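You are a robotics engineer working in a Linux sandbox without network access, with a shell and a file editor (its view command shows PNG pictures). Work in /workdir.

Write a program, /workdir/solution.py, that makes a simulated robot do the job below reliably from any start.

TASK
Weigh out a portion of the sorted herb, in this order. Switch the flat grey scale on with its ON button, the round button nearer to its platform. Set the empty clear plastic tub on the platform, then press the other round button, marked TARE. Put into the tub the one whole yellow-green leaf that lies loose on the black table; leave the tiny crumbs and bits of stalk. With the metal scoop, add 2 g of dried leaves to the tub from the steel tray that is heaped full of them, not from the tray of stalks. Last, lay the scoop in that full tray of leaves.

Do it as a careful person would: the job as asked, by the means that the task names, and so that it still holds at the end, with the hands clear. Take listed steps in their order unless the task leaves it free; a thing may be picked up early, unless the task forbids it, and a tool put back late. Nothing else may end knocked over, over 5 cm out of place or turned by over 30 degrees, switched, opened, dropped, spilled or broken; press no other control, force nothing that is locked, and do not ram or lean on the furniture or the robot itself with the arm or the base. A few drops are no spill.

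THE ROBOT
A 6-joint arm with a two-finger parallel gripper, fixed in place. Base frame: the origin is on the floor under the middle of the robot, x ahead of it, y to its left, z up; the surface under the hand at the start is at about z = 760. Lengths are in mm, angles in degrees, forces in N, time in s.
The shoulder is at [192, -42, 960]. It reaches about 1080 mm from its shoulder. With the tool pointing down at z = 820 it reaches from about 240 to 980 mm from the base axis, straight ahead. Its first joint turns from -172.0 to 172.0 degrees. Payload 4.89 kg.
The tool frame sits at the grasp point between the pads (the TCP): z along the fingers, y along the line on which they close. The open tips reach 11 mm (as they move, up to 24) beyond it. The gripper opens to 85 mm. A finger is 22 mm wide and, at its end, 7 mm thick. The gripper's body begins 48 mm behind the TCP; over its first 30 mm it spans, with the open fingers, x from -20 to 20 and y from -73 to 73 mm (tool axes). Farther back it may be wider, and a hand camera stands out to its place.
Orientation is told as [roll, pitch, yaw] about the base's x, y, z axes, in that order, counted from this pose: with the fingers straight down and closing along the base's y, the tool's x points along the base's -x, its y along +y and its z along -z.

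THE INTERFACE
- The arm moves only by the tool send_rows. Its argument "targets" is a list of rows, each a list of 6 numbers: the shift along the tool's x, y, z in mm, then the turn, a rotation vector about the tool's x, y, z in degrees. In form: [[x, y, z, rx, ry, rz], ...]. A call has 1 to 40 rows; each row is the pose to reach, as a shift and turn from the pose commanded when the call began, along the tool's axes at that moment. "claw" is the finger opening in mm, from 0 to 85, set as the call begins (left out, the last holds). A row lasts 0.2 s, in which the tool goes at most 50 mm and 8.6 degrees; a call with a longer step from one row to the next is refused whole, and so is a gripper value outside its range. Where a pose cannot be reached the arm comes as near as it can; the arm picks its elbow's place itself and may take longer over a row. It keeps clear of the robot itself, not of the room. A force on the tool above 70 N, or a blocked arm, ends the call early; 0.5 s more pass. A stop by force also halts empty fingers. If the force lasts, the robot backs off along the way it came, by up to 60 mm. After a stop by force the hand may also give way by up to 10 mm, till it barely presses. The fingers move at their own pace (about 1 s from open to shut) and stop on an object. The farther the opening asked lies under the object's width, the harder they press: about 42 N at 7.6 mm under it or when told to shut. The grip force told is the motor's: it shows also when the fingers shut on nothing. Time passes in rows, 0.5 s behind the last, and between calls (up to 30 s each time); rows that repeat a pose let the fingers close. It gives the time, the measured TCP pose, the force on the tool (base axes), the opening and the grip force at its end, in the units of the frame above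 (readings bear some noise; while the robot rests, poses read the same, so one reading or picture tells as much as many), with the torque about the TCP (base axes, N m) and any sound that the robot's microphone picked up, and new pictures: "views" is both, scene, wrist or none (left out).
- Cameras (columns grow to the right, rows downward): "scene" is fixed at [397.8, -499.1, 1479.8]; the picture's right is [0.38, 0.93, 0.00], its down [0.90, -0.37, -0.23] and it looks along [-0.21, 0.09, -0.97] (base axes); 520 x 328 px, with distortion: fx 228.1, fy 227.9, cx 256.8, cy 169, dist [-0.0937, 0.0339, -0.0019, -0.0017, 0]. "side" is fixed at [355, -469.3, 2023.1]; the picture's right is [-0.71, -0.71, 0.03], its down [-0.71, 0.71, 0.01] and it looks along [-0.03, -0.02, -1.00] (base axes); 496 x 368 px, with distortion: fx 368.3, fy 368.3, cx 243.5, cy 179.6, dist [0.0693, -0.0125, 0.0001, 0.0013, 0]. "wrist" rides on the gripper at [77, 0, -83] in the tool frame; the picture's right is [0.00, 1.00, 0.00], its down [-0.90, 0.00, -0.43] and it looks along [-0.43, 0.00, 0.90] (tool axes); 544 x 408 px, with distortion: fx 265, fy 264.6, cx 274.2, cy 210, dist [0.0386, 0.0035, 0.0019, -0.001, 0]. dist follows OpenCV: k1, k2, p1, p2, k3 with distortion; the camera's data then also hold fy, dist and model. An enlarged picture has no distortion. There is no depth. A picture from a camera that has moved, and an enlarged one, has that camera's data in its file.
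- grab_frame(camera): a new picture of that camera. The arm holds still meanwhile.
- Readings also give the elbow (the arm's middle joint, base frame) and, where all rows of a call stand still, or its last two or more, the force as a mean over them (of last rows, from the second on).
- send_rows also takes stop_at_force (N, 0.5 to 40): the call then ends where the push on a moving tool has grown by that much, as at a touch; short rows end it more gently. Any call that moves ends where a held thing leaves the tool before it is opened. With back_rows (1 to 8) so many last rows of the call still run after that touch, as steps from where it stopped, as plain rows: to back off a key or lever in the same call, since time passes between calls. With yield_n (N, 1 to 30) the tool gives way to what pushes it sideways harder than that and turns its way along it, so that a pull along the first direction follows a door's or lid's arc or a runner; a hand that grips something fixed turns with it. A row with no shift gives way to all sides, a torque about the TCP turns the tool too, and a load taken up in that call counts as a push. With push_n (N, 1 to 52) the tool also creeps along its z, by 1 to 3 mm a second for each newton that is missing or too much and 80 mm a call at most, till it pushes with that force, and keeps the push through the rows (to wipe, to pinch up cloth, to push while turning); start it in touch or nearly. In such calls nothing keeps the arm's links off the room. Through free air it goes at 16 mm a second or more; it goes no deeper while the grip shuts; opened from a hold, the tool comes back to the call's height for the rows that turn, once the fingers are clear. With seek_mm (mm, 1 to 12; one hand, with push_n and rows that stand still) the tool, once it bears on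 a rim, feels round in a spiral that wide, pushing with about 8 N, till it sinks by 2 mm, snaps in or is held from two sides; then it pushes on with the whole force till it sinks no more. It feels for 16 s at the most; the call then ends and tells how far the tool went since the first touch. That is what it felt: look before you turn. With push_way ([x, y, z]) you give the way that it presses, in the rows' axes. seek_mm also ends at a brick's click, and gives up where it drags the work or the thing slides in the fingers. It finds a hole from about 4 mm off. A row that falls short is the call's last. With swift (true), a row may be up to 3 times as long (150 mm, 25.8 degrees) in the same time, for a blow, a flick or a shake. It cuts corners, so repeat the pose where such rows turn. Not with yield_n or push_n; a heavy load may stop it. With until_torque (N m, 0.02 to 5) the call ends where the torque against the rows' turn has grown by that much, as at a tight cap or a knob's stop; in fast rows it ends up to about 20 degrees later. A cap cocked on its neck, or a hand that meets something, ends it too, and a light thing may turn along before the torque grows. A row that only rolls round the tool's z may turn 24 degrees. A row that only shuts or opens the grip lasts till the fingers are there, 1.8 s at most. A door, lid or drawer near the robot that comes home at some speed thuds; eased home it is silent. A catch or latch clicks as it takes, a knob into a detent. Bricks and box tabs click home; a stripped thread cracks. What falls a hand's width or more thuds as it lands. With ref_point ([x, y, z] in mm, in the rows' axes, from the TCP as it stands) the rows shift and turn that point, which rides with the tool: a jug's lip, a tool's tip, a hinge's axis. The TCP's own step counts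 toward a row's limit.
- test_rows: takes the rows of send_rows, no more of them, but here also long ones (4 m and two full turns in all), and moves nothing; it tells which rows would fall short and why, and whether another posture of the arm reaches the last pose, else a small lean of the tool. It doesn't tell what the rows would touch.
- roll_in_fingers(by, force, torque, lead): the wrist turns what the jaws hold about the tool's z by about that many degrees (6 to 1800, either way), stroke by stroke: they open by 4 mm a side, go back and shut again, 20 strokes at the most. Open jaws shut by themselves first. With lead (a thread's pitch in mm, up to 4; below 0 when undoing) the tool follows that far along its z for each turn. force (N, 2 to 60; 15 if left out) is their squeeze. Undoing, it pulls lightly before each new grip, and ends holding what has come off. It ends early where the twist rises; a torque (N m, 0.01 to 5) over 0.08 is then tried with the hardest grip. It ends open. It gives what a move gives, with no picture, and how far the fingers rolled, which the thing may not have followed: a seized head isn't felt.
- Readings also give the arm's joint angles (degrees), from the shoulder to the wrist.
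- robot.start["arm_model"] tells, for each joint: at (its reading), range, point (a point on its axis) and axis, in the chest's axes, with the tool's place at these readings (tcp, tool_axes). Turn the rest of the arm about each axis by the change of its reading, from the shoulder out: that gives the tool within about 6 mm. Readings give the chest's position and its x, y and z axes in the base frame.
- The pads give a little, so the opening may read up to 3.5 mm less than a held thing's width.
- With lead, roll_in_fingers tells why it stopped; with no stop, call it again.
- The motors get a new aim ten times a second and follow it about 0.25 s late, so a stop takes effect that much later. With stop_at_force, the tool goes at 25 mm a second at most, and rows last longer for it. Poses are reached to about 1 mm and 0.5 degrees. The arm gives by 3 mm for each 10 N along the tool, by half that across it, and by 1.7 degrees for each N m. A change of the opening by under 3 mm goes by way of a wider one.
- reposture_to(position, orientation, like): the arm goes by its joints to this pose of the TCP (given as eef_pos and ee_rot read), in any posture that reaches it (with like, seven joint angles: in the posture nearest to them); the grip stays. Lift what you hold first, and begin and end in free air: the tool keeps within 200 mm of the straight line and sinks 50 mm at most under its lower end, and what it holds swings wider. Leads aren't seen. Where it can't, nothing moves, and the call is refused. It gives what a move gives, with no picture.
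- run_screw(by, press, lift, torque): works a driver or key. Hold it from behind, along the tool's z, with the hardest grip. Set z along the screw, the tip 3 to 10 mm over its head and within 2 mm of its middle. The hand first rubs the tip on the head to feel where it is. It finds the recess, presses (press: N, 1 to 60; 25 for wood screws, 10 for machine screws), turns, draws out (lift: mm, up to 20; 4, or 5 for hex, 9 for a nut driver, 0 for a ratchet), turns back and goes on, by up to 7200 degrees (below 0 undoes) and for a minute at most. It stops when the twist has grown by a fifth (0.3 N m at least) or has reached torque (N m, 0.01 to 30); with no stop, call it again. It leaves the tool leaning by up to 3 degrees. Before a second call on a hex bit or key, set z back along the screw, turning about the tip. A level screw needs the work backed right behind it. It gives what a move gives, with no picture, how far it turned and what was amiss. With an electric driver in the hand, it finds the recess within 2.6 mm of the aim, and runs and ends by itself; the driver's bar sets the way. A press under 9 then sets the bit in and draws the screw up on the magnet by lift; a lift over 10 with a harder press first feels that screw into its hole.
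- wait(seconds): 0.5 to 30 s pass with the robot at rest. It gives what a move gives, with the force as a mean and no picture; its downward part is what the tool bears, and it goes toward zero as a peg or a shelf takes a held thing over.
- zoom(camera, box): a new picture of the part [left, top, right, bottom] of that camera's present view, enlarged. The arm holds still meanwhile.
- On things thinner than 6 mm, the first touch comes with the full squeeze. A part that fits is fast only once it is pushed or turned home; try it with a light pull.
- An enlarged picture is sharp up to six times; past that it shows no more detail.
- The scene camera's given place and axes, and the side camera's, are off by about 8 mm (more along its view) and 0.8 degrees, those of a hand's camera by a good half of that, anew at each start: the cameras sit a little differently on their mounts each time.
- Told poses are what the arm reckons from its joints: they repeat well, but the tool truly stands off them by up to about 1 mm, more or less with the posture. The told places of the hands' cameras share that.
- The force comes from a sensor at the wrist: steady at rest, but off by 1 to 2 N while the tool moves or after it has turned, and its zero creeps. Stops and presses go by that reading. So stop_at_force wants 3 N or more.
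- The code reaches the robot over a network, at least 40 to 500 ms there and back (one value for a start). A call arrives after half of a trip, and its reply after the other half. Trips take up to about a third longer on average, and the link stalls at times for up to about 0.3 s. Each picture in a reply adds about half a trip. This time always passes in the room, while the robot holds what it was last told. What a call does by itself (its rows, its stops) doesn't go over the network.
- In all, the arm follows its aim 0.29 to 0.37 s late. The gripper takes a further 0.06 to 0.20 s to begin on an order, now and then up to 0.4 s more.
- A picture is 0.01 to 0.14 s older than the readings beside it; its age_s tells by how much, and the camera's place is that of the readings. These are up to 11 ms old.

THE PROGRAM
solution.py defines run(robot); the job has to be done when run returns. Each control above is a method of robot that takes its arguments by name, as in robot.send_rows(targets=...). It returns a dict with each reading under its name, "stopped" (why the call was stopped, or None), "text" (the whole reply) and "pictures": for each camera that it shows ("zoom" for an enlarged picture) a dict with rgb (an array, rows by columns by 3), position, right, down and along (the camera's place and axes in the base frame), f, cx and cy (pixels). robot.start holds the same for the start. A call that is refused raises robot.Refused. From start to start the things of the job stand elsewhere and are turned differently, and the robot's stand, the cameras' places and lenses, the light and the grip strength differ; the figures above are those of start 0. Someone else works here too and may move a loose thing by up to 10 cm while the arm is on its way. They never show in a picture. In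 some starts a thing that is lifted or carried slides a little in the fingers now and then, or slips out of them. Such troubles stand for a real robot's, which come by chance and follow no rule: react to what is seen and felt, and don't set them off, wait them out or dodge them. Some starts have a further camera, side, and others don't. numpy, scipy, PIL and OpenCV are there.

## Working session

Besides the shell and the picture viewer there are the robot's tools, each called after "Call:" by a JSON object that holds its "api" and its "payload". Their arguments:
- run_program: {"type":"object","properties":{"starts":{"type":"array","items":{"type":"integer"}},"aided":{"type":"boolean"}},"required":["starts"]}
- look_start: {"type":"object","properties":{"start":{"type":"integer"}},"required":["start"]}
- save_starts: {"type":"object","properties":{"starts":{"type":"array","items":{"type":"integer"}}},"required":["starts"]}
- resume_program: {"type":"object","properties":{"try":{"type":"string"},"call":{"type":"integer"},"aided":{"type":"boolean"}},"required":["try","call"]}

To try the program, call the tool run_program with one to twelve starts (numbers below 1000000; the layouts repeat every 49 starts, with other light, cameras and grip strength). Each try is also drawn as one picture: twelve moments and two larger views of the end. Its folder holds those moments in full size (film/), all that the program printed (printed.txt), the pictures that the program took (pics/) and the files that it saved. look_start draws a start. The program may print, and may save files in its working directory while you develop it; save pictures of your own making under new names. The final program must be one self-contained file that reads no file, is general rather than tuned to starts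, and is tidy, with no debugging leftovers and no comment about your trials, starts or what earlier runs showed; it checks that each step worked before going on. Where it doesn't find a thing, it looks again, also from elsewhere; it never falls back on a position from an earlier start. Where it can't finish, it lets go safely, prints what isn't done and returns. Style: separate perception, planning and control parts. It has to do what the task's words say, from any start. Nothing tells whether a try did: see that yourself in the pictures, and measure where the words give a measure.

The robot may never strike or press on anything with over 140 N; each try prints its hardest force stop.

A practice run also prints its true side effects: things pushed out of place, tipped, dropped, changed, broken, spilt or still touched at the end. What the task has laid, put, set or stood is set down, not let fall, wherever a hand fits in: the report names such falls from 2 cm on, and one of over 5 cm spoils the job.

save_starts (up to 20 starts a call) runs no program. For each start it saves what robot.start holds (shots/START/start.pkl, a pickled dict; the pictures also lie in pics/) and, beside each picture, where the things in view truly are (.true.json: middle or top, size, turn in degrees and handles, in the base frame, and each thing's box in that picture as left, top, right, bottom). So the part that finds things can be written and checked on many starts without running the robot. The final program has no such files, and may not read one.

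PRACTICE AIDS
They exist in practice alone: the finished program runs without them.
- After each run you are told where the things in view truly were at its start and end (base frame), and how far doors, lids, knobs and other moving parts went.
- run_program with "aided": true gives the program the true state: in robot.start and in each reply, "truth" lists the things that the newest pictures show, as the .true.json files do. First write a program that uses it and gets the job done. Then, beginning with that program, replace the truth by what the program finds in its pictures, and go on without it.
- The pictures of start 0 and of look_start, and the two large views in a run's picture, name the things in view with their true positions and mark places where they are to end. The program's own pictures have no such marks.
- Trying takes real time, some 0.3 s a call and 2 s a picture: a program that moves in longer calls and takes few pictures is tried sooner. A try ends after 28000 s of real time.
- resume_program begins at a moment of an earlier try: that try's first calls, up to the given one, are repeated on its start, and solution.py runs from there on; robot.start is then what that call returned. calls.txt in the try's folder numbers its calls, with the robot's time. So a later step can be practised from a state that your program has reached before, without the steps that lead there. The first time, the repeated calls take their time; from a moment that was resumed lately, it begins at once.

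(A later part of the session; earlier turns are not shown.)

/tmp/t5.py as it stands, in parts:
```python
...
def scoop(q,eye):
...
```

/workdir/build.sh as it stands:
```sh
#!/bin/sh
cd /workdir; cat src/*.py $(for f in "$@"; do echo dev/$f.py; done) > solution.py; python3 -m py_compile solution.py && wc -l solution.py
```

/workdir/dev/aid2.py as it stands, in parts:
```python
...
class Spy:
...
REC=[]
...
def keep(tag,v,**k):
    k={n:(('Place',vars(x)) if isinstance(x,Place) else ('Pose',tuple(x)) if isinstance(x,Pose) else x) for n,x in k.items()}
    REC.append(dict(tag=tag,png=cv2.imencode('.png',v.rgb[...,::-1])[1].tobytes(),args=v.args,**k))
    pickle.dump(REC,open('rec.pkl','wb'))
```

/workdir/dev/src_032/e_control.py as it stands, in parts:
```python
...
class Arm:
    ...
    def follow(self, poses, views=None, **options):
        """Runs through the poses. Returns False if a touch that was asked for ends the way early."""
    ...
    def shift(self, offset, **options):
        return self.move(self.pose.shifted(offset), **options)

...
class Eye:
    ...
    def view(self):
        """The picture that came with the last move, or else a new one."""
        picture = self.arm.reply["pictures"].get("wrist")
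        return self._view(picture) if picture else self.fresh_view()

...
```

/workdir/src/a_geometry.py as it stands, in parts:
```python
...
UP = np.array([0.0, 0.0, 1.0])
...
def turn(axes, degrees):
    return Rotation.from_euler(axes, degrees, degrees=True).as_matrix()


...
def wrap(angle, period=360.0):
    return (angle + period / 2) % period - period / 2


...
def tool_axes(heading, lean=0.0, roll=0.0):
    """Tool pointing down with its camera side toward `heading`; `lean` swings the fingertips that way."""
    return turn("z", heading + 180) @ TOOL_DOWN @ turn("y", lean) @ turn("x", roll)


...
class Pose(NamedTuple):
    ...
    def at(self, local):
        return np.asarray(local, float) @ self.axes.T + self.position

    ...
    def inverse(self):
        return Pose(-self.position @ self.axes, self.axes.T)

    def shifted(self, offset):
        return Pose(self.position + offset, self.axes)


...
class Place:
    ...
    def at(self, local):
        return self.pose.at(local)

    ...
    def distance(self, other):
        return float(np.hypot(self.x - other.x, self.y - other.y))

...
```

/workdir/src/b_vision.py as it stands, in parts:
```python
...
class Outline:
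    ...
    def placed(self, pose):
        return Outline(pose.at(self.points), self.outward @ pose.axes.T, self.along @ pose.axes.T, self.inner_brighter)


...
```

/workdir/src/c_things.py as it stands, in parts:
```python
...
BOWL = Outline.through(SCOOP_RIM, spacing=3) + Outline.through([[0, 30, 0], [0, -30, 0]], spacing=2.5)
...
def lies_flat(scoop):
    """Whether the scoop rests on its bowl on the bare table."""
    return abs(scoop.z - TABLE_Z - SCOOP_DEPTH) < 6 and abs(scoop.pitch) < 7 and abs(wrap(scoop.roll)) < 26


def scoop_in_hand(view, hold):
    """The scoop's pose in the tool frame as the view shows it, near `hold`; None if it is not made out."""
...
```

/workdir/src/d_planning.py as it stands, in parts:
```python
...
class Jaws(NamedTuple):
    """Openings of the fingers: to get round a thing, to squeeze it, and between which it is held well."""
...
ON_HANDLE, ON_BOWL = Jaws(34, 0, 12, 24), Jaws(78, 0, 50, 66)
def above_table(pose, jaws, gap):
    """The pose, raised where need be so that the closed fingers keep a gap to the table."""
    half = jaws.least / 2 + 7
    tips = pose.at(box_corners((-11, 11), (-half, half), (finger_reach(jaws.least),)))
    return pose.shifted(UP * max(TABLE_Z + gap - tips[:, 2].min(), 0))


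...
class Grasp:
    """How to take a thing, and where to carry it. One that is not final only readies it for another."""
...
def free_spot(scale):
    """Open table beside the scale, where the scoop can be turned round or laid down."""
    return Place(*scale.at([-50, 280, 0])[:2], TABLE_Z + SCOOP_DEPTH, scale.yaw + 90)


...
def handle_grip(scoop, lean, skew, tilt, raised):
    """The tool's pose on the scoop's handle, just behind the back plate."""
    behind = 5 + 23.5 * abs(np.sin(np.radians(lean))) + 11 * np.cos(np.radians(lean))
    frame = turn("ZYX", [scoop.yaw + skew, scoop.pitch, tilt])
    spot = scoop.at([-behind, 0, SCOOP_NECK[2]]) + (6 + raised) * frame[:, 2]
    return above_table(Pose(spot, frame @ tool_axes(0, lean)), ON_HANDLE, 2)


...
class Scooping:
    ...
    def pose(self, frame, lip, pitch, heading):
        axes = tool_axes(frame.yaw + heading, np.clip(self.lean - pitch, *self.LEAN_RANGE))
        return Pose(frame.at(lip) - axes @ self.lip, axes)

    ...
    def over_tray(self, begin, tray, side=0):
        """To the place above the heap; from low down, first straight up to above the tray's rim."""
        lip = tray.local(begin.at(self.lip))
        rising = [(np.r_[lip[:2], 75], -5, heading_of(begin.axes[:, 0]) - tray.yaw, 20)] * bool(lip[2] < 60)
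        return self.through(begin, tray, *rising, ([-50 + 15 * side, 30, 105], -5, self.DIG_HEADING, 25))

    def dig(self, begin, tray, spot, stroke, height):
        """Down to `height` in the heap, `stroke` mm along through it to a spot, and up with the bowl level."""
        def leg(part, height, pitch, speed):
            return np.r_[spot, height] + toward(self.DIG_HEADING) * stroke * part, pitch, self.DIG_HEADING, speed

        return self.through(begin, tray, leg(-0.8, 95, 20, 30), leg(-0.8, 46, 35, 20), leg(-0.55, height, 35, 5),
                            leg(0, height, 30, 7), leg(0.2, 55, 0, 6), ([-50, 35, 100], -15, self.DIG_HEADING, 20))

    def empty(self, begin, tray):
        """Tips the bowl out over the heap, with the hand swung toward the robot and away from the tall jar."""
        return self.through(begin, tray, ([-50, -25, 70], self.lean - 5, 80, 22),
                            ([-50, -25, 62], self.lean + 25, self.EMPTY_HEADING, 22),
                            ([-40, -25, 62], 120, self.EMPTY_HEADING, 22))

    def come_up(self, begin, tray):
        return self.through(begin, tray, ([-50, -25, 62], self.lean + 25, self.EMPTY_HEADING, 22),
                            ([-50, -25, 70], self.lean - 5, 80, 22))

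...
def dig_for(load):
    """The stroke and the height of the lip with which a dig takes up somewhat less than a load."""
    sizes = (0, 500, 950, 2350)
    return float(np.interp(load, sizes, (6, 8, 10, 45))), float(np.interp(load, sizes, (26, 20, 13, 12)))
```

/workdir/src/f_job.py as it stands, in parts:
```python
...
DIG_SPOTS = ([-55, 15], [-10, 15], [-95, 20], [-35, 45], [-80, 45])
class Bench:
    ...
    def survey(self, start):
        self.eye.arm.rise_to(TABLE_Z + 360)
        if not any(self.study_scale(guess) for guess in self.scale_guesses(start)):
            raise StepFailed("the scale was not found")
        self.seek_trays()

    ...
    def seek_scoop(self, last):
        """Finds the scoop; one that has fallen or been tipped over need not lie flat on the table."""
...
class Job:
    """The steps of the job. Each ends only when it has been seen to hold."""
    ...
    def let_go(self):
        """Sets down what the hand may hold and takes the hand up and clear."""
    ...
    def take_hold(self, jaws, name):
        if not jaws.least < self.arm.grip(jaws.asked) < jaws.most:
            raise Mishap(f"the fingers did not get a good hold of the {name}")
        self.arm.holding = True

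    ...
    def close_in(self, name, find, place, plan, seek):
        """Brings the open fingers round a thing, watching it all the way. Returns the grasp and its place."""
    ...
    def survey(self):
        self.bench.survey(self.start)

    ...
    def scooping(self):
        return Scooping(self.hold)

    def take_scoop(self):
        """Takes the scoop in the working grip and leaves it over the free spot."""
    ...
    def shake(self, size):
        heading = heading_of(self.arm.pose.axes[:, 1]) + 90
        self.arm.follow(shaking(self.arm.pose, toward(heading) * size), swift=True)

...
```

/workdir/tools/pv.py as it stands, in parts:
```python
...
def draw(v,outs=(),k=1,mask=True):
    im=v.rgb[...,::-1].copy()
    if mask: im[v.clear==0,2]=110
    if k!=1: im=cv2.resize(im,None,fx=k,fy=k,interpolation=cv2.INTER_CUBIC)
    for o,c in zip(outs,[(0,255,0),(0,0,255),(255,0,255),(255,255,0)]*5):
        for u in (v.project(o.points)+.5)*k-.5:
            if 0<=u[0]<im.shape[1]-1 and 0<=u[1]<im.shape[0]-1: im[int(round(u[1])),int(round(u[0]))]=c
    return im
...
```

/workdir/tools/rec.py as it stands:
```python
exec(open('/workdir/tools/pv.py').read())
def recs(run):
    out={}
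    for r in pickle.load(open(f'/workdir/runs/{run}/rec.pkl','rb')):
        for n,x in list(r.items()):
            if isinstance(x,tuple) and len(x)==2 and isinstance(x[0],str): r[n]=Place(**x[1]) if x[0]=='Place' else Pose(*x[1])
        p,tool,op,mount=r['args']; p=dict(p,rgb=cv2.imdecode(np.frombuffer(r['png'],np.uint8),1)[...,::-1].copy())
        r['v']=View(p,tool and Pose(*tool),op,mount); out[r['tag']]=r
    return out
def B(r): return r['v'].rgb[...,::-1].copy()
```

```bash
cd /workdir && for s in 1 5 7 9 26; do echo == $s; cat runs/032_start$s/printed.txt; done; for s in 0; do grep "scoop_in_hand\|MISHAP\|stop:\|> pour\|load_area" runs/033_start$s/log.txt | cut -c1-150 | awk '{printf "%s | ", ($0 ~ /scoop_in_hand/) ? $1 $NF $(NF-1) $(NF-2): $0} END {print ""}' | sed 's/stopped in row//g; s/the commanded pos[a-z ]*//g'; done
```

```text
== 1
h40 w19.6 g25.0 -20 -25 -26 -26 -25 -26 -26 what the fingers held sli
b40 w58.0 g25.0 -7 -7 -7 -7 -8 -7 -7 -8 -8 -7 -8 -7 w57.5
h40 w19.6 g25.0 -10 -11 -12 -11 -11 -11 what the fingers held sli
b40 w57.5 g24.4 -8 -8 -8 -8 -8 what the fingers held sli
h20 w18.8 g24.8 -10 -11 -10 -11 -11 -11 -11 -10 -11 -10 -11 -11 w18.8
== 5
h40 w19.5 g42.2 -10 -10 -11 -11 -11 -11 -11 -11 -11 -11 -11 -11 w19.2
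b40 w57.3 g40.4 -7 -7 -7 -7 -8 -7 -7 -7 -8 -7 -7 -8 w57.3
h40 w20.1 g41.5 -11 -11 -10 -11 -11 -11 -11 -12 -12 what the fingers held sli
b40 w57.6 g40.5 -7 -7 -8 -7 -8 -6 -7 -6 -7 -7 -6 -7 w57.6
h20 w18.9 g41.5 -10 -11 -11 -11 -11 -10 -11 -10 -11 -10 -11 -11 w18.9
== 7
h40 w19.6 g21.8 -20 -23 -22 -23 -23 -23 -23 -23 -23 -23 -23 -23 w19.6
b40 w57.6 g21.3 -6 -6 -6 -6 -6 -6 -6 -6 -6 -6 -6 -6 w57.2
h40 w19.6 g21.4 -20 -23 -23 -23 -23 -24 -24 -24 -23 -24 -24 -24 w19.2
b40 w57.6 g21.9 -7 -7 -7 -7 -7 -6 -7 -7 -7 -7 -6 -6 w57.6
h20 w18.8 g22.1 -10 -11 -10 -11 -11 -11 -11 -11 -11 -12 -11 -12 w18.8
== 9
h40 w20.1 g26.5 -19 -20 -20 -20 -20 -20 -21 -20 -21 -22 -21 -21 w19.5
b40 w57.7 g26.5 -8 -7 -8 -7 -8 -8 -8 -7 -7 -7 -7 -7 w57.7
h40 w19.5 g26.9 -19 -20 -20 -20 -20 -20 -21 -21 -20 -21 -24 -25 w18.9
b40 w57.7 g26.5 -7 -7 -7 -7 -7 -7 -7 -7 -6 -8 -7 -7 w57.7
h20 w18.9 g26.8 -37 what the fingers held sli
== 26
h40 w19.3 g41.0 -11 -11 -12 -11 -11 -12 -11 -12 -12 -12 -12 -12 w19.3
b40 w57.6 g40.3 -7 -7 -8 -7 -7 -8 -8 -7 -8 -8 -7 -8 w57.6
h40 w19.6 g40.6 -36 what the fingers held sli
b40 w57.6 g40.4 -8 -8 -8 -8 -8 -8 -7 -7 -8 -7 -7 -7 w57.2
h20 w18.7 g40.7 -11 -11 -11 -11 -11 -11 -11 -11 -12 -11 -11 -11 w18.7
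   stop:  10: the force on the tool changed by as much as was asked; the commanded po [190.7, -563.2, 801.0] [0.3, -0.3, 1.2] |    stop:  8: the held thing left the tool; [169.1, -663.8, 847.2] [-0.4, -0.4, -0.3] | MISHAP what the fingers held slipped out of them |    stop:  14: the force on the tool changed by as much as was asked; the commanded po [204.2, -685.0, 825.3] [0.1, -0.3, 0.9] |    stop:  10: the force on the tool changed by as much as was asked; the commanded po [176.4, -547.0, 801.0] [0.2, 0.4, 1.5] |    stop:  5: the force on the tool changed by as much as was asked; [363.8, -506.6, 784.4] [0.0, 0.1, 1.1] | MISHAP the fingers did not get a good hold of the leaf |    stop:  5: the force on the tool changed by as much as was asked; [364.2, -506.1, 784.4] [-0.7, 0.3, 0.8] | MISHAP the fingers did not get a good hold of the leaf |    stop:  6: the force on the tool changed by as much as was asked; [357.1, -498.9, 778.1] [0.1, 0.1, 0.5] |    stop:  4: the held thing left the tool; [356.7, -498.6, 803.5] [-0.1, 0.6, -0.2] | MISHAP what the fingers held slipped out of them |    stop:  4: the force on the tool changed by as much as was asked; [360.3, -504.5, 783.6] [0.2, 0.3, 0.5] |    stop:  5: the force on the tool changed by as much as was asked; [259.8, -637.3, 810.7] [0.3, 0.4, 1.0] | 292s-0.3]-39.1,-8.4][-163.5, | 296s-0.5]-39.5,-8.7][-162.8, | 312s-0.5]-39.5,-8.5][-163.2, | 312s #179 p67   load_area = 1798.46 | 312s #179 > pour | 317s0.2]-37.7,-8.1][-162.5, | 329s-0.7]-39.4,-8.8][-160.3, | 334s-0.7]-39.2,-9.0][-160.3, | 349s2.2]-34.0,-8.4][-159.0, | 349s #190 p73   load_area = 1240.67 | 376s-0.7]-34.7,-9.8][-147.9, | 376s #197 p75   load_area = 376.24 | 376s #197 > pour | 381s-1.1]-35.6,-10.8][-148.1, | 393s-1.6]-36.4,-11.2][-147.8, | 398s-1.7]-36.3,-11.0][-148.5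, | 412s-2.1]-36.2,-12.0][-144.1, | 412s #208 p81   load_area = 879.07 | 412s #208 > pour | 417s-2.3]-36.7,-12.5][-145.0, | 430s-1.9]-36.3,-11.8][-145.0, |    stop:  15: the held thing left the tool; [394.2, -466.6, 882.1] [0.3, 1.2, -0.7] | MISHAP what the fingers held slipped out of them | 469s0.1]-40.5,-6.9][-167.4, | 472s-0.0]-40.3,-7.0][-165.6, |    stop:  8: the force on the tool changed by as much as was asked; [638.4, -590.1, 799.7] [0.1, 0.0, 0.2] | 
```

```bash
cd /workdir && for r in 020_start26 021_start22 022_start0 022_start1 024_start7 024_start9; do echo == $r; grep -v '^     no:' runs/$r/log.txt | grep -B9 -m3 "left the tool" | tail -10 | cut -c1-135 | sed 's/the commanded pos[a-z ]*//'; done; grep -h REACH runs/033_start26/log.txt | head -1 | cut -c1-330
```

```text
== 020_start26
482s #205 p87   load_area = 955.44
489s #207 p89   scoop_in_hand = Pose[18.8, -0.5, 11.7][-173.3, -28.7, 1.7]
504s #212 p91   read_display = None
504s #212 p91   herb_area_in_tub = 3450.09
524s #217 p93   scoop_in_hand = Pose[18.3, -1.7, 12.1][-177.6, -28.4, 1.0]
524s #217 p93   load_area = 524.81
531s #219 p95   scoop_in_hand = Pose[18.0, -1.6, 12.3][-177.8, -28.3, 0.6]
546s #224 p97   read_display = None
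546s #224 p97   herb_area_in_tub = 3832.78
   stop: stopped in row 37: the held thing left the tool; [579.6, -547.1, 850.7] [0.0, -0.3, 
== 021_start22
241s #120 p53   load_area = 1727.09
252s #124 p55   scoop_in_hand = Pose[9.5, 3.7, 20.7][-160.2, -59.3, -4.2]
252s #124 p55   load_area = 1666.15
264s #128 p57   scoop_in_hand = Pose[8.4, 2.6, 19.9][-176.3, -57.9, -2.4]
264s #128 p57   load_area = 1761.65
277s #132 p59   scoop_in_hand = Pose[7.6, 3.3, 18.3][-177.9, -56.3, -3.2]
277s #132 p59   load_area = 1558.31
290s #136 p61   scoop_in_hand = Pose[7.9, 3.4, 17.6][-178.8, -56.8, -3.7]
290s #136 p61   load_area = 1347.57
   stop: stopped in row 36: the held thing left the tool; [748.7, -45.1, 852.5] [0.7, -0.7, 0
== 022_start0
DIG 12 0 [-105, 25] 852.3 18.2 41.09
177s #70 p29   scoop_in_hand = Pose[16.7, 0.3, 18.3][-171.9, -46.5, 0.4]
177s #70 p29   load_area = 793.20
194s #75 p31   scoop_in_hand = Pose[14.2, 0.3, 19.6][-174.2, -52.7, -0.8]
194s #75 p31   load_area = 56.38
DIG 12 16 [-70, -10] 793.2 56.38 52.72
210s #80 p33   scoop_in_hand = Pose[13.5, 1.2, 19.5][-174.5, -52.3, 1.7]
210s #80 p33   load_area = 64.42
DIG 12 8 [0, -10] 64.42 64.42 52.27
   stop: stopped in row 7: the held thing left the tool; [545.7, -583.1, 901.1] [-0.6, 1.0, 
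== 022_start1
122s #55 p24   load_area = 546.11
137s #60 p26   scoop_in_hand = Pose[10.4, 1.6, 20.4][-175.6, -54.5, 2.4]
137s #60 p26   load_area = 76.74
DIG 12 16 [-70, 25] 546.11 76.74 54.51
150s #64 p28   scoop_in_hand = Pose[8.2, 1.7, 22.0][-170.1, -59.2, 1.6]
150s #64 p28   load_area = 1521.55
166s #69 p30   scoop_in_hand = Pose[8.0, 1.5, 21.0][-175.7, -58.0, 1.4]
166s #69 p30   load_area = 29.29
DIG 19 20 [-70, 55] 1521.55 29.29 58.01
   stop: stopped in row 37: the held thing left the tool; [770.0, -84.0, 891.3] [-3.2, 5.3, 0
== 024_start7
218s #127 p49   follow_scoop = P(642,27,28 y89 p0 r11 s0.78)
222s #128 p50   follow_scoop = P(642,27,28 y89 p0 r11 s0.75)
224s #129 p51   follow_scoop = P(643,27,28 y89 p0 r11 s0.71)
224s #129 p51   close_in = [Grasp(Pose[641.2, -7.9, 787.9][-180.0, -40.0, 89.2] c0 fTrue),P(643,27,28 y89 p0 r11 s0.71)]
226s #130 p51   grip = 24.00
230s #132 p51   grip = 19.60
232s #134 p52   scoop_in_hand = Pose[18.0, 3.7, 15.0][-163.4, -38.5, 1.4]
232s #134 > load_scoop
236s #135 p53   has_moved = False
   stop: stopped in row 1: the held thing left the tool; [848.5, -38.2, 853.7] [0.1, -0.8, 0
== 024_start9
342s #171 p70   study_scoop = P(433,-420,26 y41 p-1 r-13 s0.72)
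342s #171 > close_in scoop
348s #174 p71   follow_scoop = P(432,-421,28 y42 p0 r-10 s0.68)
352s #175 p72   follow_scoop = P(432,-421,28 y41 p0 r-10 s0.70)
354s #176 p73   follow_scoop = P(432,-422,28 y42 p0 r-11 s0.72)
354s #176 p73   close_in = [Grasp(Pose[407.6, -445.9, 788.6][180.0, -41.4, 42.1] c0 fTrue),P(432,-422,28 y42 p0 r-11 s0.72)]
356s #177 p73   grip = 24.50
360s #179 p73   grip = 20.10
362s #181 p74   scoop_in_hand = Pose[14.5, -2.1, 21.0][166.4, -50.8, -1.8]
   stop: stopped in row 16: the held thing left the tool; [521.7, -524.0, 862.8] [1.0, 0.3, -
   REACH , 109.8, 194.3, 155.4, 45.4] elbow: [231.9, -231.1, 1273.1] out of reach, approached as far as the arm can: row 1 (row 1: the arm would meet the robot's body; short by 6.0 mm and 0.0 degrees) joints a [-54.7, 42.6, 0.0, 109.8, 194.3, 155.4, 45.4]
```

```bash
cd /workdir && sed -n '1,/^class Dropped/p' dev/old_control.py | head -90; for r in 024_start17 024_start12 024_start0 021_start0 021_start7 021_start26; do echo $r; grep scoop_in_hand runs/$r/log.txt | sed 's/.*\]\[//; s/\]//' | awk -F, '{printf "%.0f/%.0f ", ($1<0?$1+180:$1-180), -$2} END {print ""}'; done
```

```text
# ======================================================================================================
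# Control
# ======================================================================================================

class Kinematics:
    """The arm's joints, from the model that the robot tells at the start."""

    def __init__(self, start):
        model = start["arm_model"]
        self.used = [k for k, axis in enumerate(model["axis"]) if np.linalg.norm(axis) > 0.5]
        chest, axes = np.array(start["chest position"]), np.array(start["chest axes"])
        self.points = np.array(model["point"])[self.used] @ axes + chest
        self.axes = np.array(model["axis"])[self.used] @ axes
        self.limits = np.array(model["range"])[self.used]
        self.rest = np.array(model["at"])[self.used]
        self.tcp = np.array(model["tcp"]) @ axes + chest
        self.tool = Rotation.from_matrix((np.array(model["tool_axes"]) @ axes).T).as_matrix()

    def forward(self, joints):
        spin, shift, points, axes = np.eye(3), np.zeros(3), [], []
        for point, axis, angle in zip(self.points, self.axes, np.radians(joints - self.rest)):
            points.append(spin @ point + shift)
            axes.append(spin @ axis)
            step = cv2.Rodrigues(axis * angle)[0]
            spin, shift = spin @ step, shift + spin @ (point - step @ point)
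        return spin @ self.tcp + shift, spin @ self.tool, np.array(points), np.array(axes)

    def follow(self, joints, poses):
        """Joint angles at the end of a path, and its least room to a joint limit (negative: out of reach)."""
        room = np.inf
        for position, axes in poses:
            for _ in range(12):
                tcp, tool, pivots, spins = self.forward(joints)
                error = np.r_[position - tcp, 300 * cv2.Rodrigues(axes @ tool.T)[0].ravel()]
                if np.linalg.norm(error) < 0.5:
                    break
                jacobian = np.vstack([np.cross(spins, tcp - pivots).T, 300 * spins.T])
                step = np.linalg.solve(jacobian.T @ jacobian + 25 * np.eye(len(joints)), jacobian.T @ error)
                joints = joints + np.clip(np.degrees(step), -15, 15)
            else:
                room = min(room, -np.linalg.norm(error))
            room = min(room, np.min(joints - self.limits[:, 0]), np.min(self.limits[:, 1] - joints))
        return joints, room


class Dropped(Exception):
024_start17
16/39 13/40 18/39 21/39 22/39 17/44 19/44 21/43 16/46 18/46 21/46 16/48 17/48 20/49 20/49 14/53 
024_start12
15/39 21/40 20/43 18/41 16/41 18/42 19/42 21/43 22/42 24/42 
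024_start0
13/39 17/40 17/43 13/41 10/42 9/42 8/42 
021_start0
14/39 14/40 14/40 18/39 14/39 14/38 14/38 15/38 17/37 18/37 5/37 6/37 2/37 1/38 3/39 3/42 1/43 -4/43 -9/42 -2/47 -8/47 -12/46 -12/47 -8/52 
021_start7
-10/49 -7/50 -9/50 -10/51 -8/52 -8/52 -8/53 -8/54 -8/55 -8/55 -8/56 -10/50 17/39 
021_start26
12/39 10/40 13/40 11/40 12/40 15/40 11/39 0/40 -2/40 -1/39 3/40 4/41 8/41 2/42 2/47 0/47 -0/47 11/39 
```

```bash
cd /workdir && cat > dev/x6.py <<'EOF'
def _wall(s,d=16):
    side=1 if s.roll>0 else -1
    frame=turn('ZYX',[s.yaw,0,s.roll-side*14]); rim=s.at([16,side*30,0])
    return Pose(rim+frame[:,2]*(25.5-d),frame@tool_axes(0,40)),Jaws(30,0,0.01,14)
def _matched(s):
    frame=turn('ZYX',[s.yaw,0,s.roll]); return above_table(Pose(s.at([10,0,-3]),frame@tool_axes(0,40)),ON_BOWL,1.5),ON_BOWL
GRIPS=dict(wall=_wall,match=_matched,h25=lambda s:(handle_grip(s,25,0,0,0),ON_HANDLE))
def watch(job):
    seen=scoop_in_hand(job.eye.view(),job.hold); job.hold=seen or job.hold
    if not seen: return '?'
    e=Rotation.from_matrix(seen.axes).as_euler('xyz',degrees=True); c=seen.at([20,0,-10])
    return '%.0f/%.0f/%.0f'%(wrap(e[0]-180),-e[1],c[2])
def run(robot):
    job=Job(Spy(robot)); arm=job.arm; b=job.bench
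    job.survey(); job.watch_scoop=lambda:True
    for kind in KINDS:
        out=[]
        try:
            b.seek_scoop(b.scoop)
            if not lies_flat(b.scoop) or b.scoop.distance(free_spot(b.scale))>60 or abs(wrap(b.scoop.yaw-b.scale.yaw-90))>25: job.take_scoop(); job.let_go()
            def plan(s):
                P=GRIPS[kind](s); return [Grasp(P[0],P[1],UP,[P[0].shifted(UP*25)])]
            grasp,s=job.close_in('scoop',b.follow_scoop,b.seek_scoop(b.scoop),plan,b.seek_scoop)
            job.hold=arm.pose.inverse@s.pose; job.take_hold(grasp.jaws,'scoop'); out.append(f"w{arm.width} g{arm.reply['gripper_force']}")
            arm.shift(UP*25,speed=12,views='wrist'); out.append(watch(job)); keep(f'{kind}{len(REC)}',job.eye.view(),hold=job.hold)
            for i in range(4):
                arm.follow(job.scooping.over_tray(arm.pose,b.tray))
                arm.follow(job.scooping.dig(arm.pose,b.tray,DIG_SPOTS[i],*dig_for(2000 if i%2 else 900))); job.shake(15)
                arm.follow(job.scooping.over_tray(arm.pose,b.tray),views='wrist'); out.append('d'+watch(job)); keep(f'{kind}{len(REC)}',job.eye.view(),hold=job.hold)
                arm.follow(job.scooping.empty(arm.pose,b.tray)); job.shake(10); arm.follow(job.scooping.come_up(arm.pose,b.tray))
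                arm.follow(job.scooping.over_tray(arm.pose,b.tray),views='wrist'); out.append('e'+watch(job)); keep(f'{kind}{len(REC)}',job.eye.view(),hold=job.hold)
            out.append(f'w{arm.width}')
        except (Mishap,StepFailed) as e: out.append(str(e)[:25])
        print(kind,*out); job.let_go()
KINDS=('wall','match','h25','wall')
EOF
./build.sh aid2 x6
```

```text
1847 solution.py
```

Call:
{"api": "run_program", "payload": {"starts": [0,1,9], "aided": true}}

```text
start 0: the program ran to its end; ended at 843 s after 321 calls; force stops 1, the hardest at 70 N; side effects: none; picture: runs/034_start0/film.png
truly, at the start (base frame, mm): scale power button middle [190.0, -564.0, 777.0], slid to -0.0 (shut 0.0, open 2.0); weighing tub middle [-13.0, -790.0, 782.0], turned -51.0 degrees; scale platform top [269.0, -623.0, 781.0], turned -135.0 degrees; scale tare button middle [175.0, -549.0, 777.0], slid to -0.0 (shut 0.0, open 2.0); stemmed leaf middle [353.0, -508.0, 763.0], turned -1.0 degrees; tea scoop middle [479.0, -139.0, 777.0], turned -102.0 degrees; herb tray middle [661.0, -599.0, 782.0], turned -135.0 degrees; herb tray top [661.0, -599.0, 763.0], turned -135.0 degrees; kitchen scale middle [247.0, -601.0, 770.0], turned -135.0 degrees
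truly, at the end (base frame, mm): weighing tub middle [-13.0, -790.0, 782.0], turned -51.0 degrees; scale platform top [269.0, -623.0, 781.0], turned -135.0 degrees; stemmed leaf middle [345.0, -490.0, 763.0], turned -28.0 degrees; tea scoop middle [594.0, -577.0, 796.0], turned -165.0 degrees; herb tray middle [661.0, -599.0, 782.0], turned -135.0 degrees; herb tray top [661.0, -599.0, 763.0], turned -135.0 degrees; leaf crumb middle [489.0, -503.0, 761.0], turned 25.0 degrees; stalk end middle [516.0, -457.0, 761.0], turned -100.0 degrees; leaf crumb middle [585.0, -416.0, 761.0], turned -35.0 degrees; leaf crumb middle [651.0, -403.0, 761.0], turned -115.0 degrees; leaf jar middle [798.0, -387.0, 886.0], turned -123.0 degrees; stalk end middle [639.0, -337.0, 761.0], turned -35.0 degrees; stalk end middle [388.0, -604.0, 761.0], turned 19.0 degrees; stalk tray middle [517.0, -779.0, 782.0], turned -135.0 degrees; screw lid middle [880.0, -561.0, 772.0], turned -105.0 degrees; brown tea jar middle [973.0, -424.0, 886.0], turned -127.0 degrees
truly, parts that move: scale power button slides from 0 (shut) to 2 (open) mm: -0 at the start, -0 to -0 on the way, -0 at the end; scale tare button slides from 0 (shut) to 2 (open) mm: -0 at the start, -0 to -0 on the way, -0 at the end; syrup pump slides from 0 (shut) to 13 (open) mm: -0 at the start, -0 to -0 on the way, -0 at the end
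wall w2.7 g36.5 22/38/26 d22/38/26 e20/34/25 d19/34/25 e19/33/25 d19/32/25 e20/29/27 d21/27/28 e21/26/29 w1.2
match w58.8 g41.0 -4/40/17 d-5/40/17 e-5/40/17 d-6/40/17 e-9/40/18 d-12/40/18 e-12/39/19 d-13/40/18 what the fingers held sli
h25 w19.5 g41.4 -13/25/30 d-16/24/29 e-19/24/28 d-21/25/29 e-21/18/25 d-25/21/27 e-27/20/25 d-17/19/25 e-15/14/21 w17.7
wall w3.3 g37.0 23/39/26 d23/39/26 e21/35/26 d20/34/25 e20/34/25 d8/33/21 e10/32/22 what the fingers held sli

start 1: the program ran to its end; ended at 440 s after 198 calls; force stops 0; side effects: tray herb was pushed out of place; something was spilt; tea scoop was let fall 4 cm into its place; picture: runs/034_start1/film.png
truly, at the start (base frame, mm): scale power button middle [484.0, -315.0, 777.0], slid to -0.0 (shut 0.0, open 2.0); weighing tub middle [484.0, -551.0, 782.0], turned 96.0 degrees; scale platform top [581.0, -300.0, 781.0], turned -90.0 degrees; scale tare button middle [462.0, -315.0, 777.0], slid to -0.0 (shut 0.0, open 2.0); stemmed leaf middle [605.0, -164.0, 763.0], turned -108.0 degrees; tea scoop middle [438.0, -159.0, 777.0], turned -4.0 degrees; herb tray middle [841.0, -6.0, 782.0], turned -90.0 degrees; herb tray top [841.0, -6.0, 763.0], turned -90.0 degrees; kitchen scale middle [550.0, -300.0, 770.0], turned -90.0 degrees; small screw lid middle [660.0, -640.0, 767.0], turned -90.0 degrees
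truly, at the end (base frame, mm): weighing tub middle [484.0, -551.0, 782.0], turned 96.0 degrees; scale platform top [581.0, -300.0, 781.0], turned -90.0 degrees; stemmed leaf middle [605.0, -164.0, 763.0], turned -108.0 degrees; tea scoop middle [711.0, -82.0, 777.0], turned -103.0 degrees; herb tray middle [900.0, -7.0, 782.0], turned -90.0 degrees; herb tray top [900.0, -7.0, 763.0], turned -90.0 degrees; stalk tray middle [866.0, -236.0, 782.0], turned -90.0 degrees; ikat cloth middle [1054.0, -340.0, 1099.0], its own corners [[1058.0, 259.0, 771.0], [1053.0, -966.0, 768.0], [1056.0, -980.0, 1422.0], [1056.0, 373.0, 1422.0]], 3% lying open; leaf crumb middle [672.0, -140.0, 761.0], turned -40.0 degrees; leaf crumb middle [652.0, -60.0, 761.0], turned 70.0 degrees; stalk end middle [652.0, -202.0, 761.0], turned 60.0 degrees; stalk end middle [639.0, -8.0, 761.0], turned -55.0 degrees; leaf jar middle [788.0, 241.0, 886.0], turned -78.0 degrees; screw lid middle [969.0, 176.0, 772.0], turned -60.0 degrees; kitchen scale middle [550.0, -300.0, 770.0], turned -90.0 degrees
truly, parts that move: scale power button slides from 0 (shut) to 2 (open) mm: -0 at the start, -0 to -0 on the way, -0 at the end; scale tare button slides from 0 (shut) to 2 (open) mm: -0 at the start, -0 to -0 on the way, -0 at the end; syrup pump slides from 0 (shut) to 13 (open) mm: -0 at the start, -0 to -0 on the way, -0 at the end
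wall w4.1 g21.4 26/38/26 d27/38/26 e26/36/26 d26/35/26 e26/35/26 d26/34/26 e25/33/26 d25/27/27 e25/27/27 w2.4
match w59.2 g25.1 1/40/14 d1/32/15 e-1/26/15 d-4/27/15 e-3/23/14 d-3/17/14 e-1/11/14 d-4/8/13 e3/14/13 w56.8
h25 w20.0 g24.9 15/29/33 what the fingers held sli
wall there is no way to grip t

start 9: the program ran to its end; ended at 500 s after 279 calls; force stops 0; side effects: tray herb was pushed out of place; tea scoop was let fall 5 cm into its place; picture: runs/034_start9/film.png
truly, at the start (base frame, mm): scale power button middle [190.0, -564.0, 777.0], slid to -0.0 (shut 0.0, open 2.0); weighing tub middle [15.0, -675.0, 782.0], turned 72.0 degrees; scale platform top [270.0, -623.0, 781.0], turned -135.0 degrees; scale tare button middle [175.0, -549.0, 777.0], slid to -0.0 (shut 0.0, open 2.0); stemmed leaf middle [494.0, -275.0, 763.0], turned -171.0 degrees; tea scoop middle [562.0, -179.0, 777.0], turned 134.0 degrees; herb tray middle [661.0, -599.0, 782.0], turned -135.0 degrees; herb tray top [661.0, -599.0, 763.0], turned -135.0 degrees; kitchen scale middle [248.0, -601.0, 770.0], turned -135.0 degrees
truly, at the end (base frame, mm): weighing tub middle [15.0, -675.0, 782.0], turned 72.0 degrees; scale platform top [270.0, -623.0, 781.0], turned -135.0 degrees; stemmed leaf middle [494.0, -275.0, 763.0], turned -171.0 degrees; tea scoop middle [517.0, -559.0, 778.0], turned -138.0 degrees; herb tray middle [701.0, -643.0, 782.0], turned -135.0 degrees; herb tray top [701.0, -643.0, 763.0], turned -135.0 degrees; leaf crumb middle [489.0, -503.0, 761.0], turned 25.0 degrees; stalk end middle [517.0, -458.0, 761.0], turned -101.0 degrees; leaf crumb middle [447.0, -574.0, 761.0], turned -85.0 degrees; stalk end middle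 [389.0, -604.0, 761.0], turned 15.0 degrees; leaf jar middle [798.0, -387.0, 886.0], turned -123.0 degrees; stalk tray middle [517.0, -779.0, 782.0], turned -135.0 degrees
truly, parts that move: scale power button slides from 0 (shut) to 2 (open) mm: -0 at the start, -0 to -0 on the way, -0 at the end; scale tare button slides from 0 (shut) to 2 (open) mm: -0 at the start, -0 to -0 on the way, -0 at the end; syrup pump slides from 0 (shut) to 13 (open) mm: -0 at the start, -0 to -0 on the way, -0 at the end
wall w3.7 g23.0 -23/36/26 what the fingers held sli
match w59.2 g26.0 -2/40/15 d-1/40/17 e-1/33/15 d-6/26/15 e-6/26/15 d-8/23/14 e-9/22/14 d-12/15/12 e-9/16/12 w58.3
h25 w20.1 g27.0 -14/36/35 what the fingers held sli
wall the scoop was not found
```

```bash
cd /workdir && for s in 0 1 9; do echo == $s; grep -v '^     no:' runs/034_start$s/log.txt | grep -v "follow_scoop\|scoop_in_hand\|> seek\|  seek =\|> study\|  study_scoop" | tail -n +8 | cut -c1-150 | sed 's/the commanded pos[a-z ]*//; s/the force on the tool changed by as much as was asked/touch/' | tail -32; done
```

```text
== 0
427s #179 p64   find_fallen_scoop = P(530,-247,28 y256 p3 r-8 s0.47)
427s #179 > close_in scoop
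445s #187 p67   close_in = [Grasp(Pose[526.1, -270.2, 793.0][172.0, 3.4, -102.8] c160 fFalse),P(531,-246,28 y257 p0 r-13 s0.59)]
447s #188 p67   grip = 59.10
457s #190 > let_go
   stop: stopped in row 11: touch; the commanded po [453.0, -376.0, 793.3] [-0.2, -0.6, 0.8]
463s #193 p68   grip = 74.10
469s #196 > close_in scoop
485s #201 p72   close_in = [Grasp(Pose[438.5, -384.7, 784.8][180.0, -40.0, 44.6] c0 fTrue),P(433,-390,28 y45 p0 r-10 s0.72)]
488s #202 p72   grip = 56.70
491s #204 > let_go
   stop: stopped in row 11: touch; the commanded po [438.3, -384.7, 784.3] [-0.1, -0.2, -0.5]
497s #207 p73   grip = 70.50
503s #210 > close_in scoop
516s #215 p77   close_in = [Grasp(Pose[416.2, -407.9, 789.1][180.0, -25.0, 42.4] c0 fTrue),P(434,-390,28 y42 p0 r-9 s0.59)]
518s #216 p77   grip = 19.50
649s #253 > let_go
   stop: stopped in row 3: touch; [428.4, -416.9, 819.4] [0.4, 0.0, -1.6]
657s #256 p86   grip = 31.20
669s #263 > close_in scoop
700s #276 p94   close_in = [Grasp(Pose[382.1, -483.6, 784.8][-180.0, -40.0, -119.7] c10 fTrue),P(386,-477,28 y240 p0 r11 s0.73)]
702s #277 p94   grip = 57.60
711s #279 > let_go
   stop: stopped in row 11: touch; the commanded po [443.3, -390.3, 784.9] [-0.1, 0.3, -1.1]
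717s #282 p95   grip = 71.10
723s #285 > close_in scoop
736s #290 p99   close_in = [Grasp(Pose[428.0, -361.2, 802.8][176.2, -39.9, 46.9] c0 fTrue),P(438,-394,28 y44 p0 r13 s0.77)]
739s #291 p99   grip = 3.30
   stop: stopped in row 23: the held thing left the tool; [610.9, -545.0, 844.8] [-0.7, -0.7, -0.4]
MISHAP what the fingers held slipped out of them
839s #319 > let_go
841s #320 p106   grip = 30.00
== 1
74s #43 p19   close_in = [Grasp(Pose[539.5, -12.5, 784.8][180.0, -40.0, 90.3] c0 fTrue),P(540,-20,28 y90 p0 r11 s0.76)]
76s #44 p19   grip = 57.30
79s #46 > let_go
   stop: stopped in row 9: touch; [540.0, -14.3, 791.5] [-0.3, -0.1, 0.4]
84s #49 p20   grip = 58.40
90s #52 > close_in scoop
102s #57 p24   close_in = [Grasp(Pose[523.5, 1.3, 801.8][173.9, -39.8, 73.4] c0 fTrue),P(546,-24,28 y69 p0 r12 s0.85)]
104s #58 p24   grip = 4.10
220s #92 > let_go
   stop: stopped in row 9: touch; [514.1, -2.4, 811.8] [0.5, 0.0, -0.1]
229s #95 p33   grip = 30.00
236s #100 > close_in scoop
248s #105 p38   close_in = [Grasp(Pose[535.8, -12.6, 789.8][-166.2, -39.2, 78.8] c0 fTrue),P(536,-23,28 y88 p0 r13 s0.72)]
250s #106 p38   grip = 59.20
366s #140 > let_go
   stop: stopped in row 8: touch; [534.2, -14.4, 798.6] [-0.2, 0.5, -0.9]
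374s #143 p47   grip = 70.80
381s #148 > close_in scoop
392s #153 p52   close_in = [Grasp(Pose[538.3, -25.1, 789.1][180.0, -25.0, 89.1] c0 fTrue),P(540,-0,28 y89 p0 r10 s0.55)]
394s #154 p52   grip = 20.00
   stop: stopped in row 17: the held thing left the tool; [716.6, -88.7, 871.9] [0.3, 1.2, -0.3]
MISHAP what the fingers held slipped out of them
400s #156 > let_go
401s #157 p53   grip = 30.00
411s #167 p59   find_fallen_scoop = None
419s #176 p65   find_fallen_scoop = P(817,-134,52 y-1 p-3 r8 s0.44)
428s #188 p71   find_fallen_scoop = None
437s #197 p77   find_fallen_scoop = P(816,-136,45 y-2 p1 r1 s0.43)
437s #197 > close_in scoop
437s #197 close_in raised StepFailed('there is no way to grip the scoop')
437s #197 > let_go
440s #198 p77   grip = 85.30
== 9
165s #97 p36   grip = 70.70
170s #100 > close_in scoop
183s #105 p40   close_in = [Grasp(Pose[463.2, -402.8, 802.4][-175.3, -39.9, 39.4] c0 fTrue),P(431,-391,28 y42 p0 r-11 s0.83)]
185s #106 p40   grip = 3.70
   stop: stopped in row 14: the held thing left the tool; [549.3, -548.2, 890.5] [0.1, -0.1, -0.2]
MISHAP what the fingers held slipped out of them
190s #108 > let_go
192s #109 p41   grip = 30.10
202s #119 p47   find_fallen_scoop = P(486,-464,27 y15 p-3 r-19 s0.67)
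206s #121 > close_in scoop
221s #126 p51   close_in = [Grasp(Pose[493.0, -462.9, 784.8][180.0, -40.0, 16.2] c165 fTrue),P(485,-465,28 y16 p0 r-12 s0.68)]
223s #127 p51   grip = 56.40
228s #129 > let_go
   stop: stopped in row 11: touch; the commanded po [434.8, -386.8, 783.4] [-0.6, 0.2, -1.8]
234s #132 p52   grip = 66.30
240s #135 > close_in scoop
252s #140 p56   close_in = [Grasp(Pose[443.5, -390.5, 789.7][166.6, -39.2, 52.0] c0 fTrue),P(436,-397,28 y43 p0 r-14 s0.76)]
254s #141 p56   grip = 59.20
375s #175 > let_go
   stop: stopped in row 8: touch; [438.6, -388.0, 798.1] [-0.1, -1.0, 0.2]
384s #178 p65   grip = 72.50
391s #183 > close_in scoop
403s #188 p70   close_in = [Grasp(Pose[413.2, -403.4, 789.1][180.0, -25.0, 44.0] c0 fTrue),P(430,-385,28 y44 p0 r-15 s0.62)]
405s #189 p70   grip = 20.10
   stop: stopped in row 19: the held thing left the tool; [515.9, -576.5, 870.4] [0.2, 0.8, 0.0]
MISHAP what the fingers held slipped out of them
411s #191 > let_go
413s #192 p71   grip = 30.10
423s #202 p77   find_fallen_scoop = P(501,-570,27 y43 p-2 r-14 s0.61)
498s #278 seek raised StepFailed('the scoop was not found')
498s #278 > let_go
500s #279 p94   grip = 84.90
```

View /workdir/runs/034_start9/film.png

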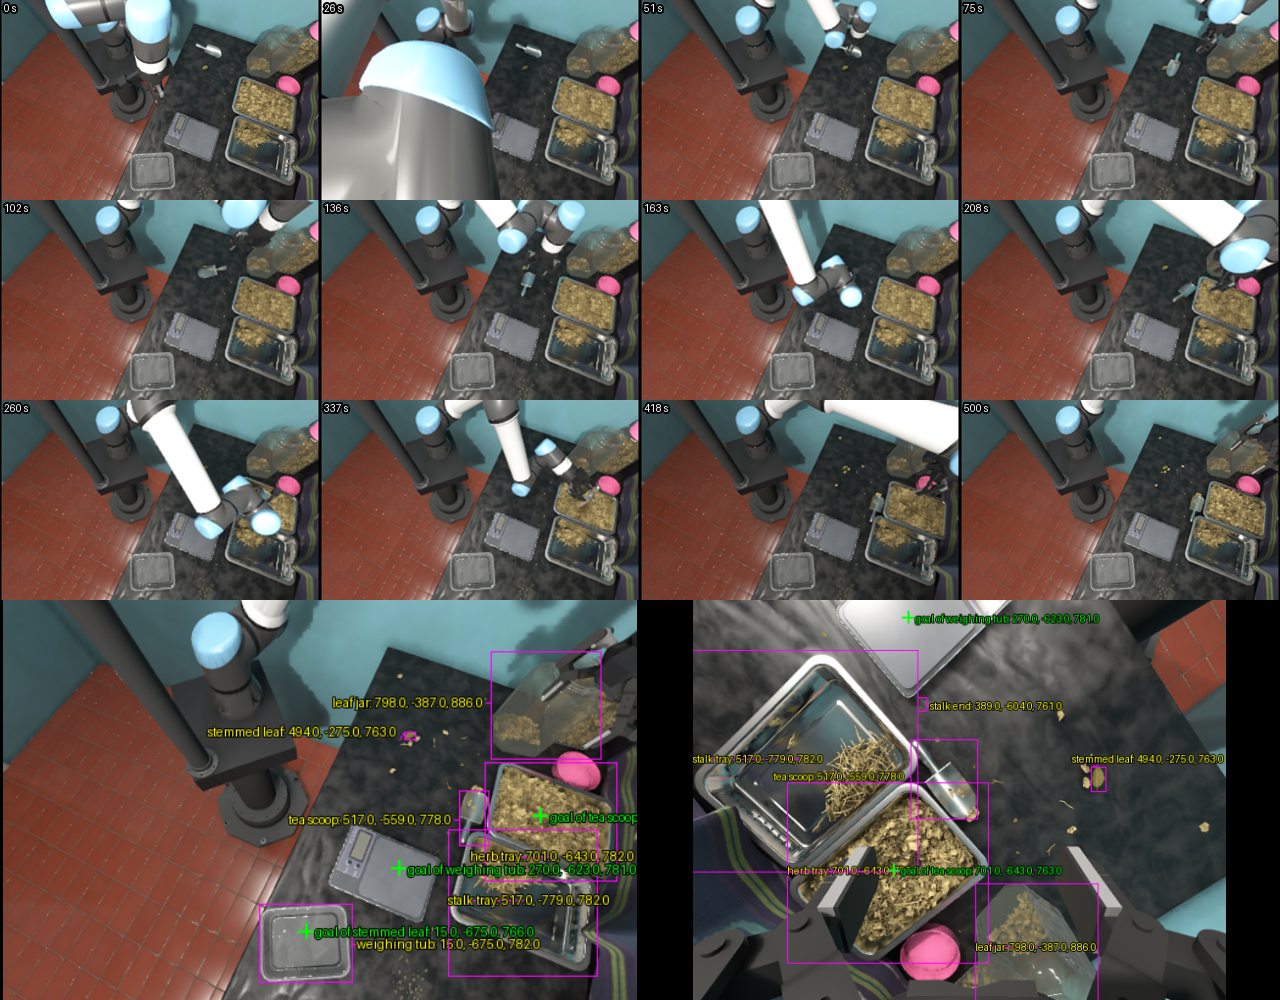

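```bash
cd /workdir && grep -v '^     no:' runs/034_start0/log.txt | grep -v "follow_scoop\|> seek\|  seek =\|> study\|  study_scoop" | sed 's/the commanded pos[a-z ]*//; s/the force on the tool changed by as much as was asked/touch/' | grep -n -B3 -A7 "stop: .*force\|left the tool" | head -40 | cut -c1-170; python3 - <<'EOF'
exec(open('/workdir/tools/rec.py').read())
R=recs('034_start0'); ks=list(R); print(ks)
pick=[k for k in ks if k.startswith('wall')]; m=[k for k in ks if k.startswith('match')]
pick=[pick[0],pick[1],pick[8],pick[-2],m[1],m[-1]]
ims=[draw(R[k]['v'],[BOWL.placed(R[k]['v'].tool@R[k]['hold'])],mask=False)[60:380,90:460] for k in pick]
cv2.imwrite('/workdir/view/a.png',np.vstack([np.hstack(ims[:3]),np.hstack(ims[3:])]))
EOF
```

```text
33-321s #116 p40   scoop_in_hand = Pose[-9.3, -2.3, -1.9][168.3, -39.7, -0.7]
34-337s #120 p41   scoop_in_hand = Pose[-9.4, -2.2, -1.6][168.3, -39.4, -0.9]
35-351s #124 p42   scoop_in_hand = Pose[-8.8, -2.1, -1.9][167.5, -39.8, -0.6]
36:   stop: stopped in row 27: the held thing left the tool; [590.3, -541.1, 904.6] [0.0, -1.3, -1.0]
37-MISHAP what the fingers held slipped out of them
38-358s #125 > let_go
39-360s #126 p42   grip = 30.00
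40-370s #136 p48   find_fallen_scoop = P(586,-513,61 y308 p7 r-14 s0.46)
41-380s #145 p54   find_fallen_scoop = P(589,-515,57 y307 p12 r-12 s0.49)
42-380s #145 > close_in scoop
43-396s #162 p57   close_in = [Grasp(Pose[603.7, -533.6, 819.0][-167.8, -12.1, 126.3] c195 fFalse),P(588,-514,57 y306 p12 r-12 s0.42)]
44-399s #163 p57   grip = 59.10
45-407s #166 > let_go
46:   stop: stopped in row 26: the force on the tool passed its limit at 70 N (the readings are from a [522.3, -258.7, 782.9] [1.5, 0.0, 1.1]
47-MISHAP stopped in row 26: the force on the tool passed its limit at 70 N (the readings are from after the stop); 
48-   stop: stopped in row 1: touch; [522.2, -258.6, 783.2] [0.5, -0.1, -1.1]
49-416s #169 p58   grip = 72.90
50-427s #179 p64   find_fallen_scoop = P(530,-247,28 y256 p3 r-8 s0.47)
51-427s #179 > close_in scoop
52-445s #187 p67   close_in = [Grasp(Pose[526.1, -270.2, 793.0][172.0, 3.4, -102.8] c160 fFalse),P(531,-246,28 y257 p0 r-13 s0.59)]
53-447s #188 p67   grip = 59.10
--
91-803s #309 p104   scoop_in_hand = Pose[-28.1, 22.9, 6.2][-159.6, -33.6, 2.8]
92-817s #313 p105   scoop_in_hand = Pose[-23.4, 27.2, 2.3][-171.6, -32.7, 0.1]
93-833s #317 p106   scoop_in_hand = Pose[-23.0, 27.5, 3.1][-169.5, -32.4, -0.9]
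94:   stop: stopped in row 23: the held thing left the tool; [610.9, -545.0, 844.8] [-0.7, -0.7, -0.4]
95-MISHAP what the fingers held slipped out of them
96-839s #319 > let_go
97-841s #320 p106   grip = 30.00
['wall0', 'wall1', 'wall2', 'wall3', 'wall4', 'wall5', 'wall6', 'wall7', 'wall8', 'match9', 'match10', 'match11', 'match12', 'match13', 'match14', 'match15', 'match16', 'h2517', 'h2518', 'h2519', 'h2520', 'h2521', 'h2522', 'h2523', 'h2524', 'h2525', 'wall26', 'wall27', 'wall28', 'wall29', 'wall30', 'wall31', 'wall32']
```

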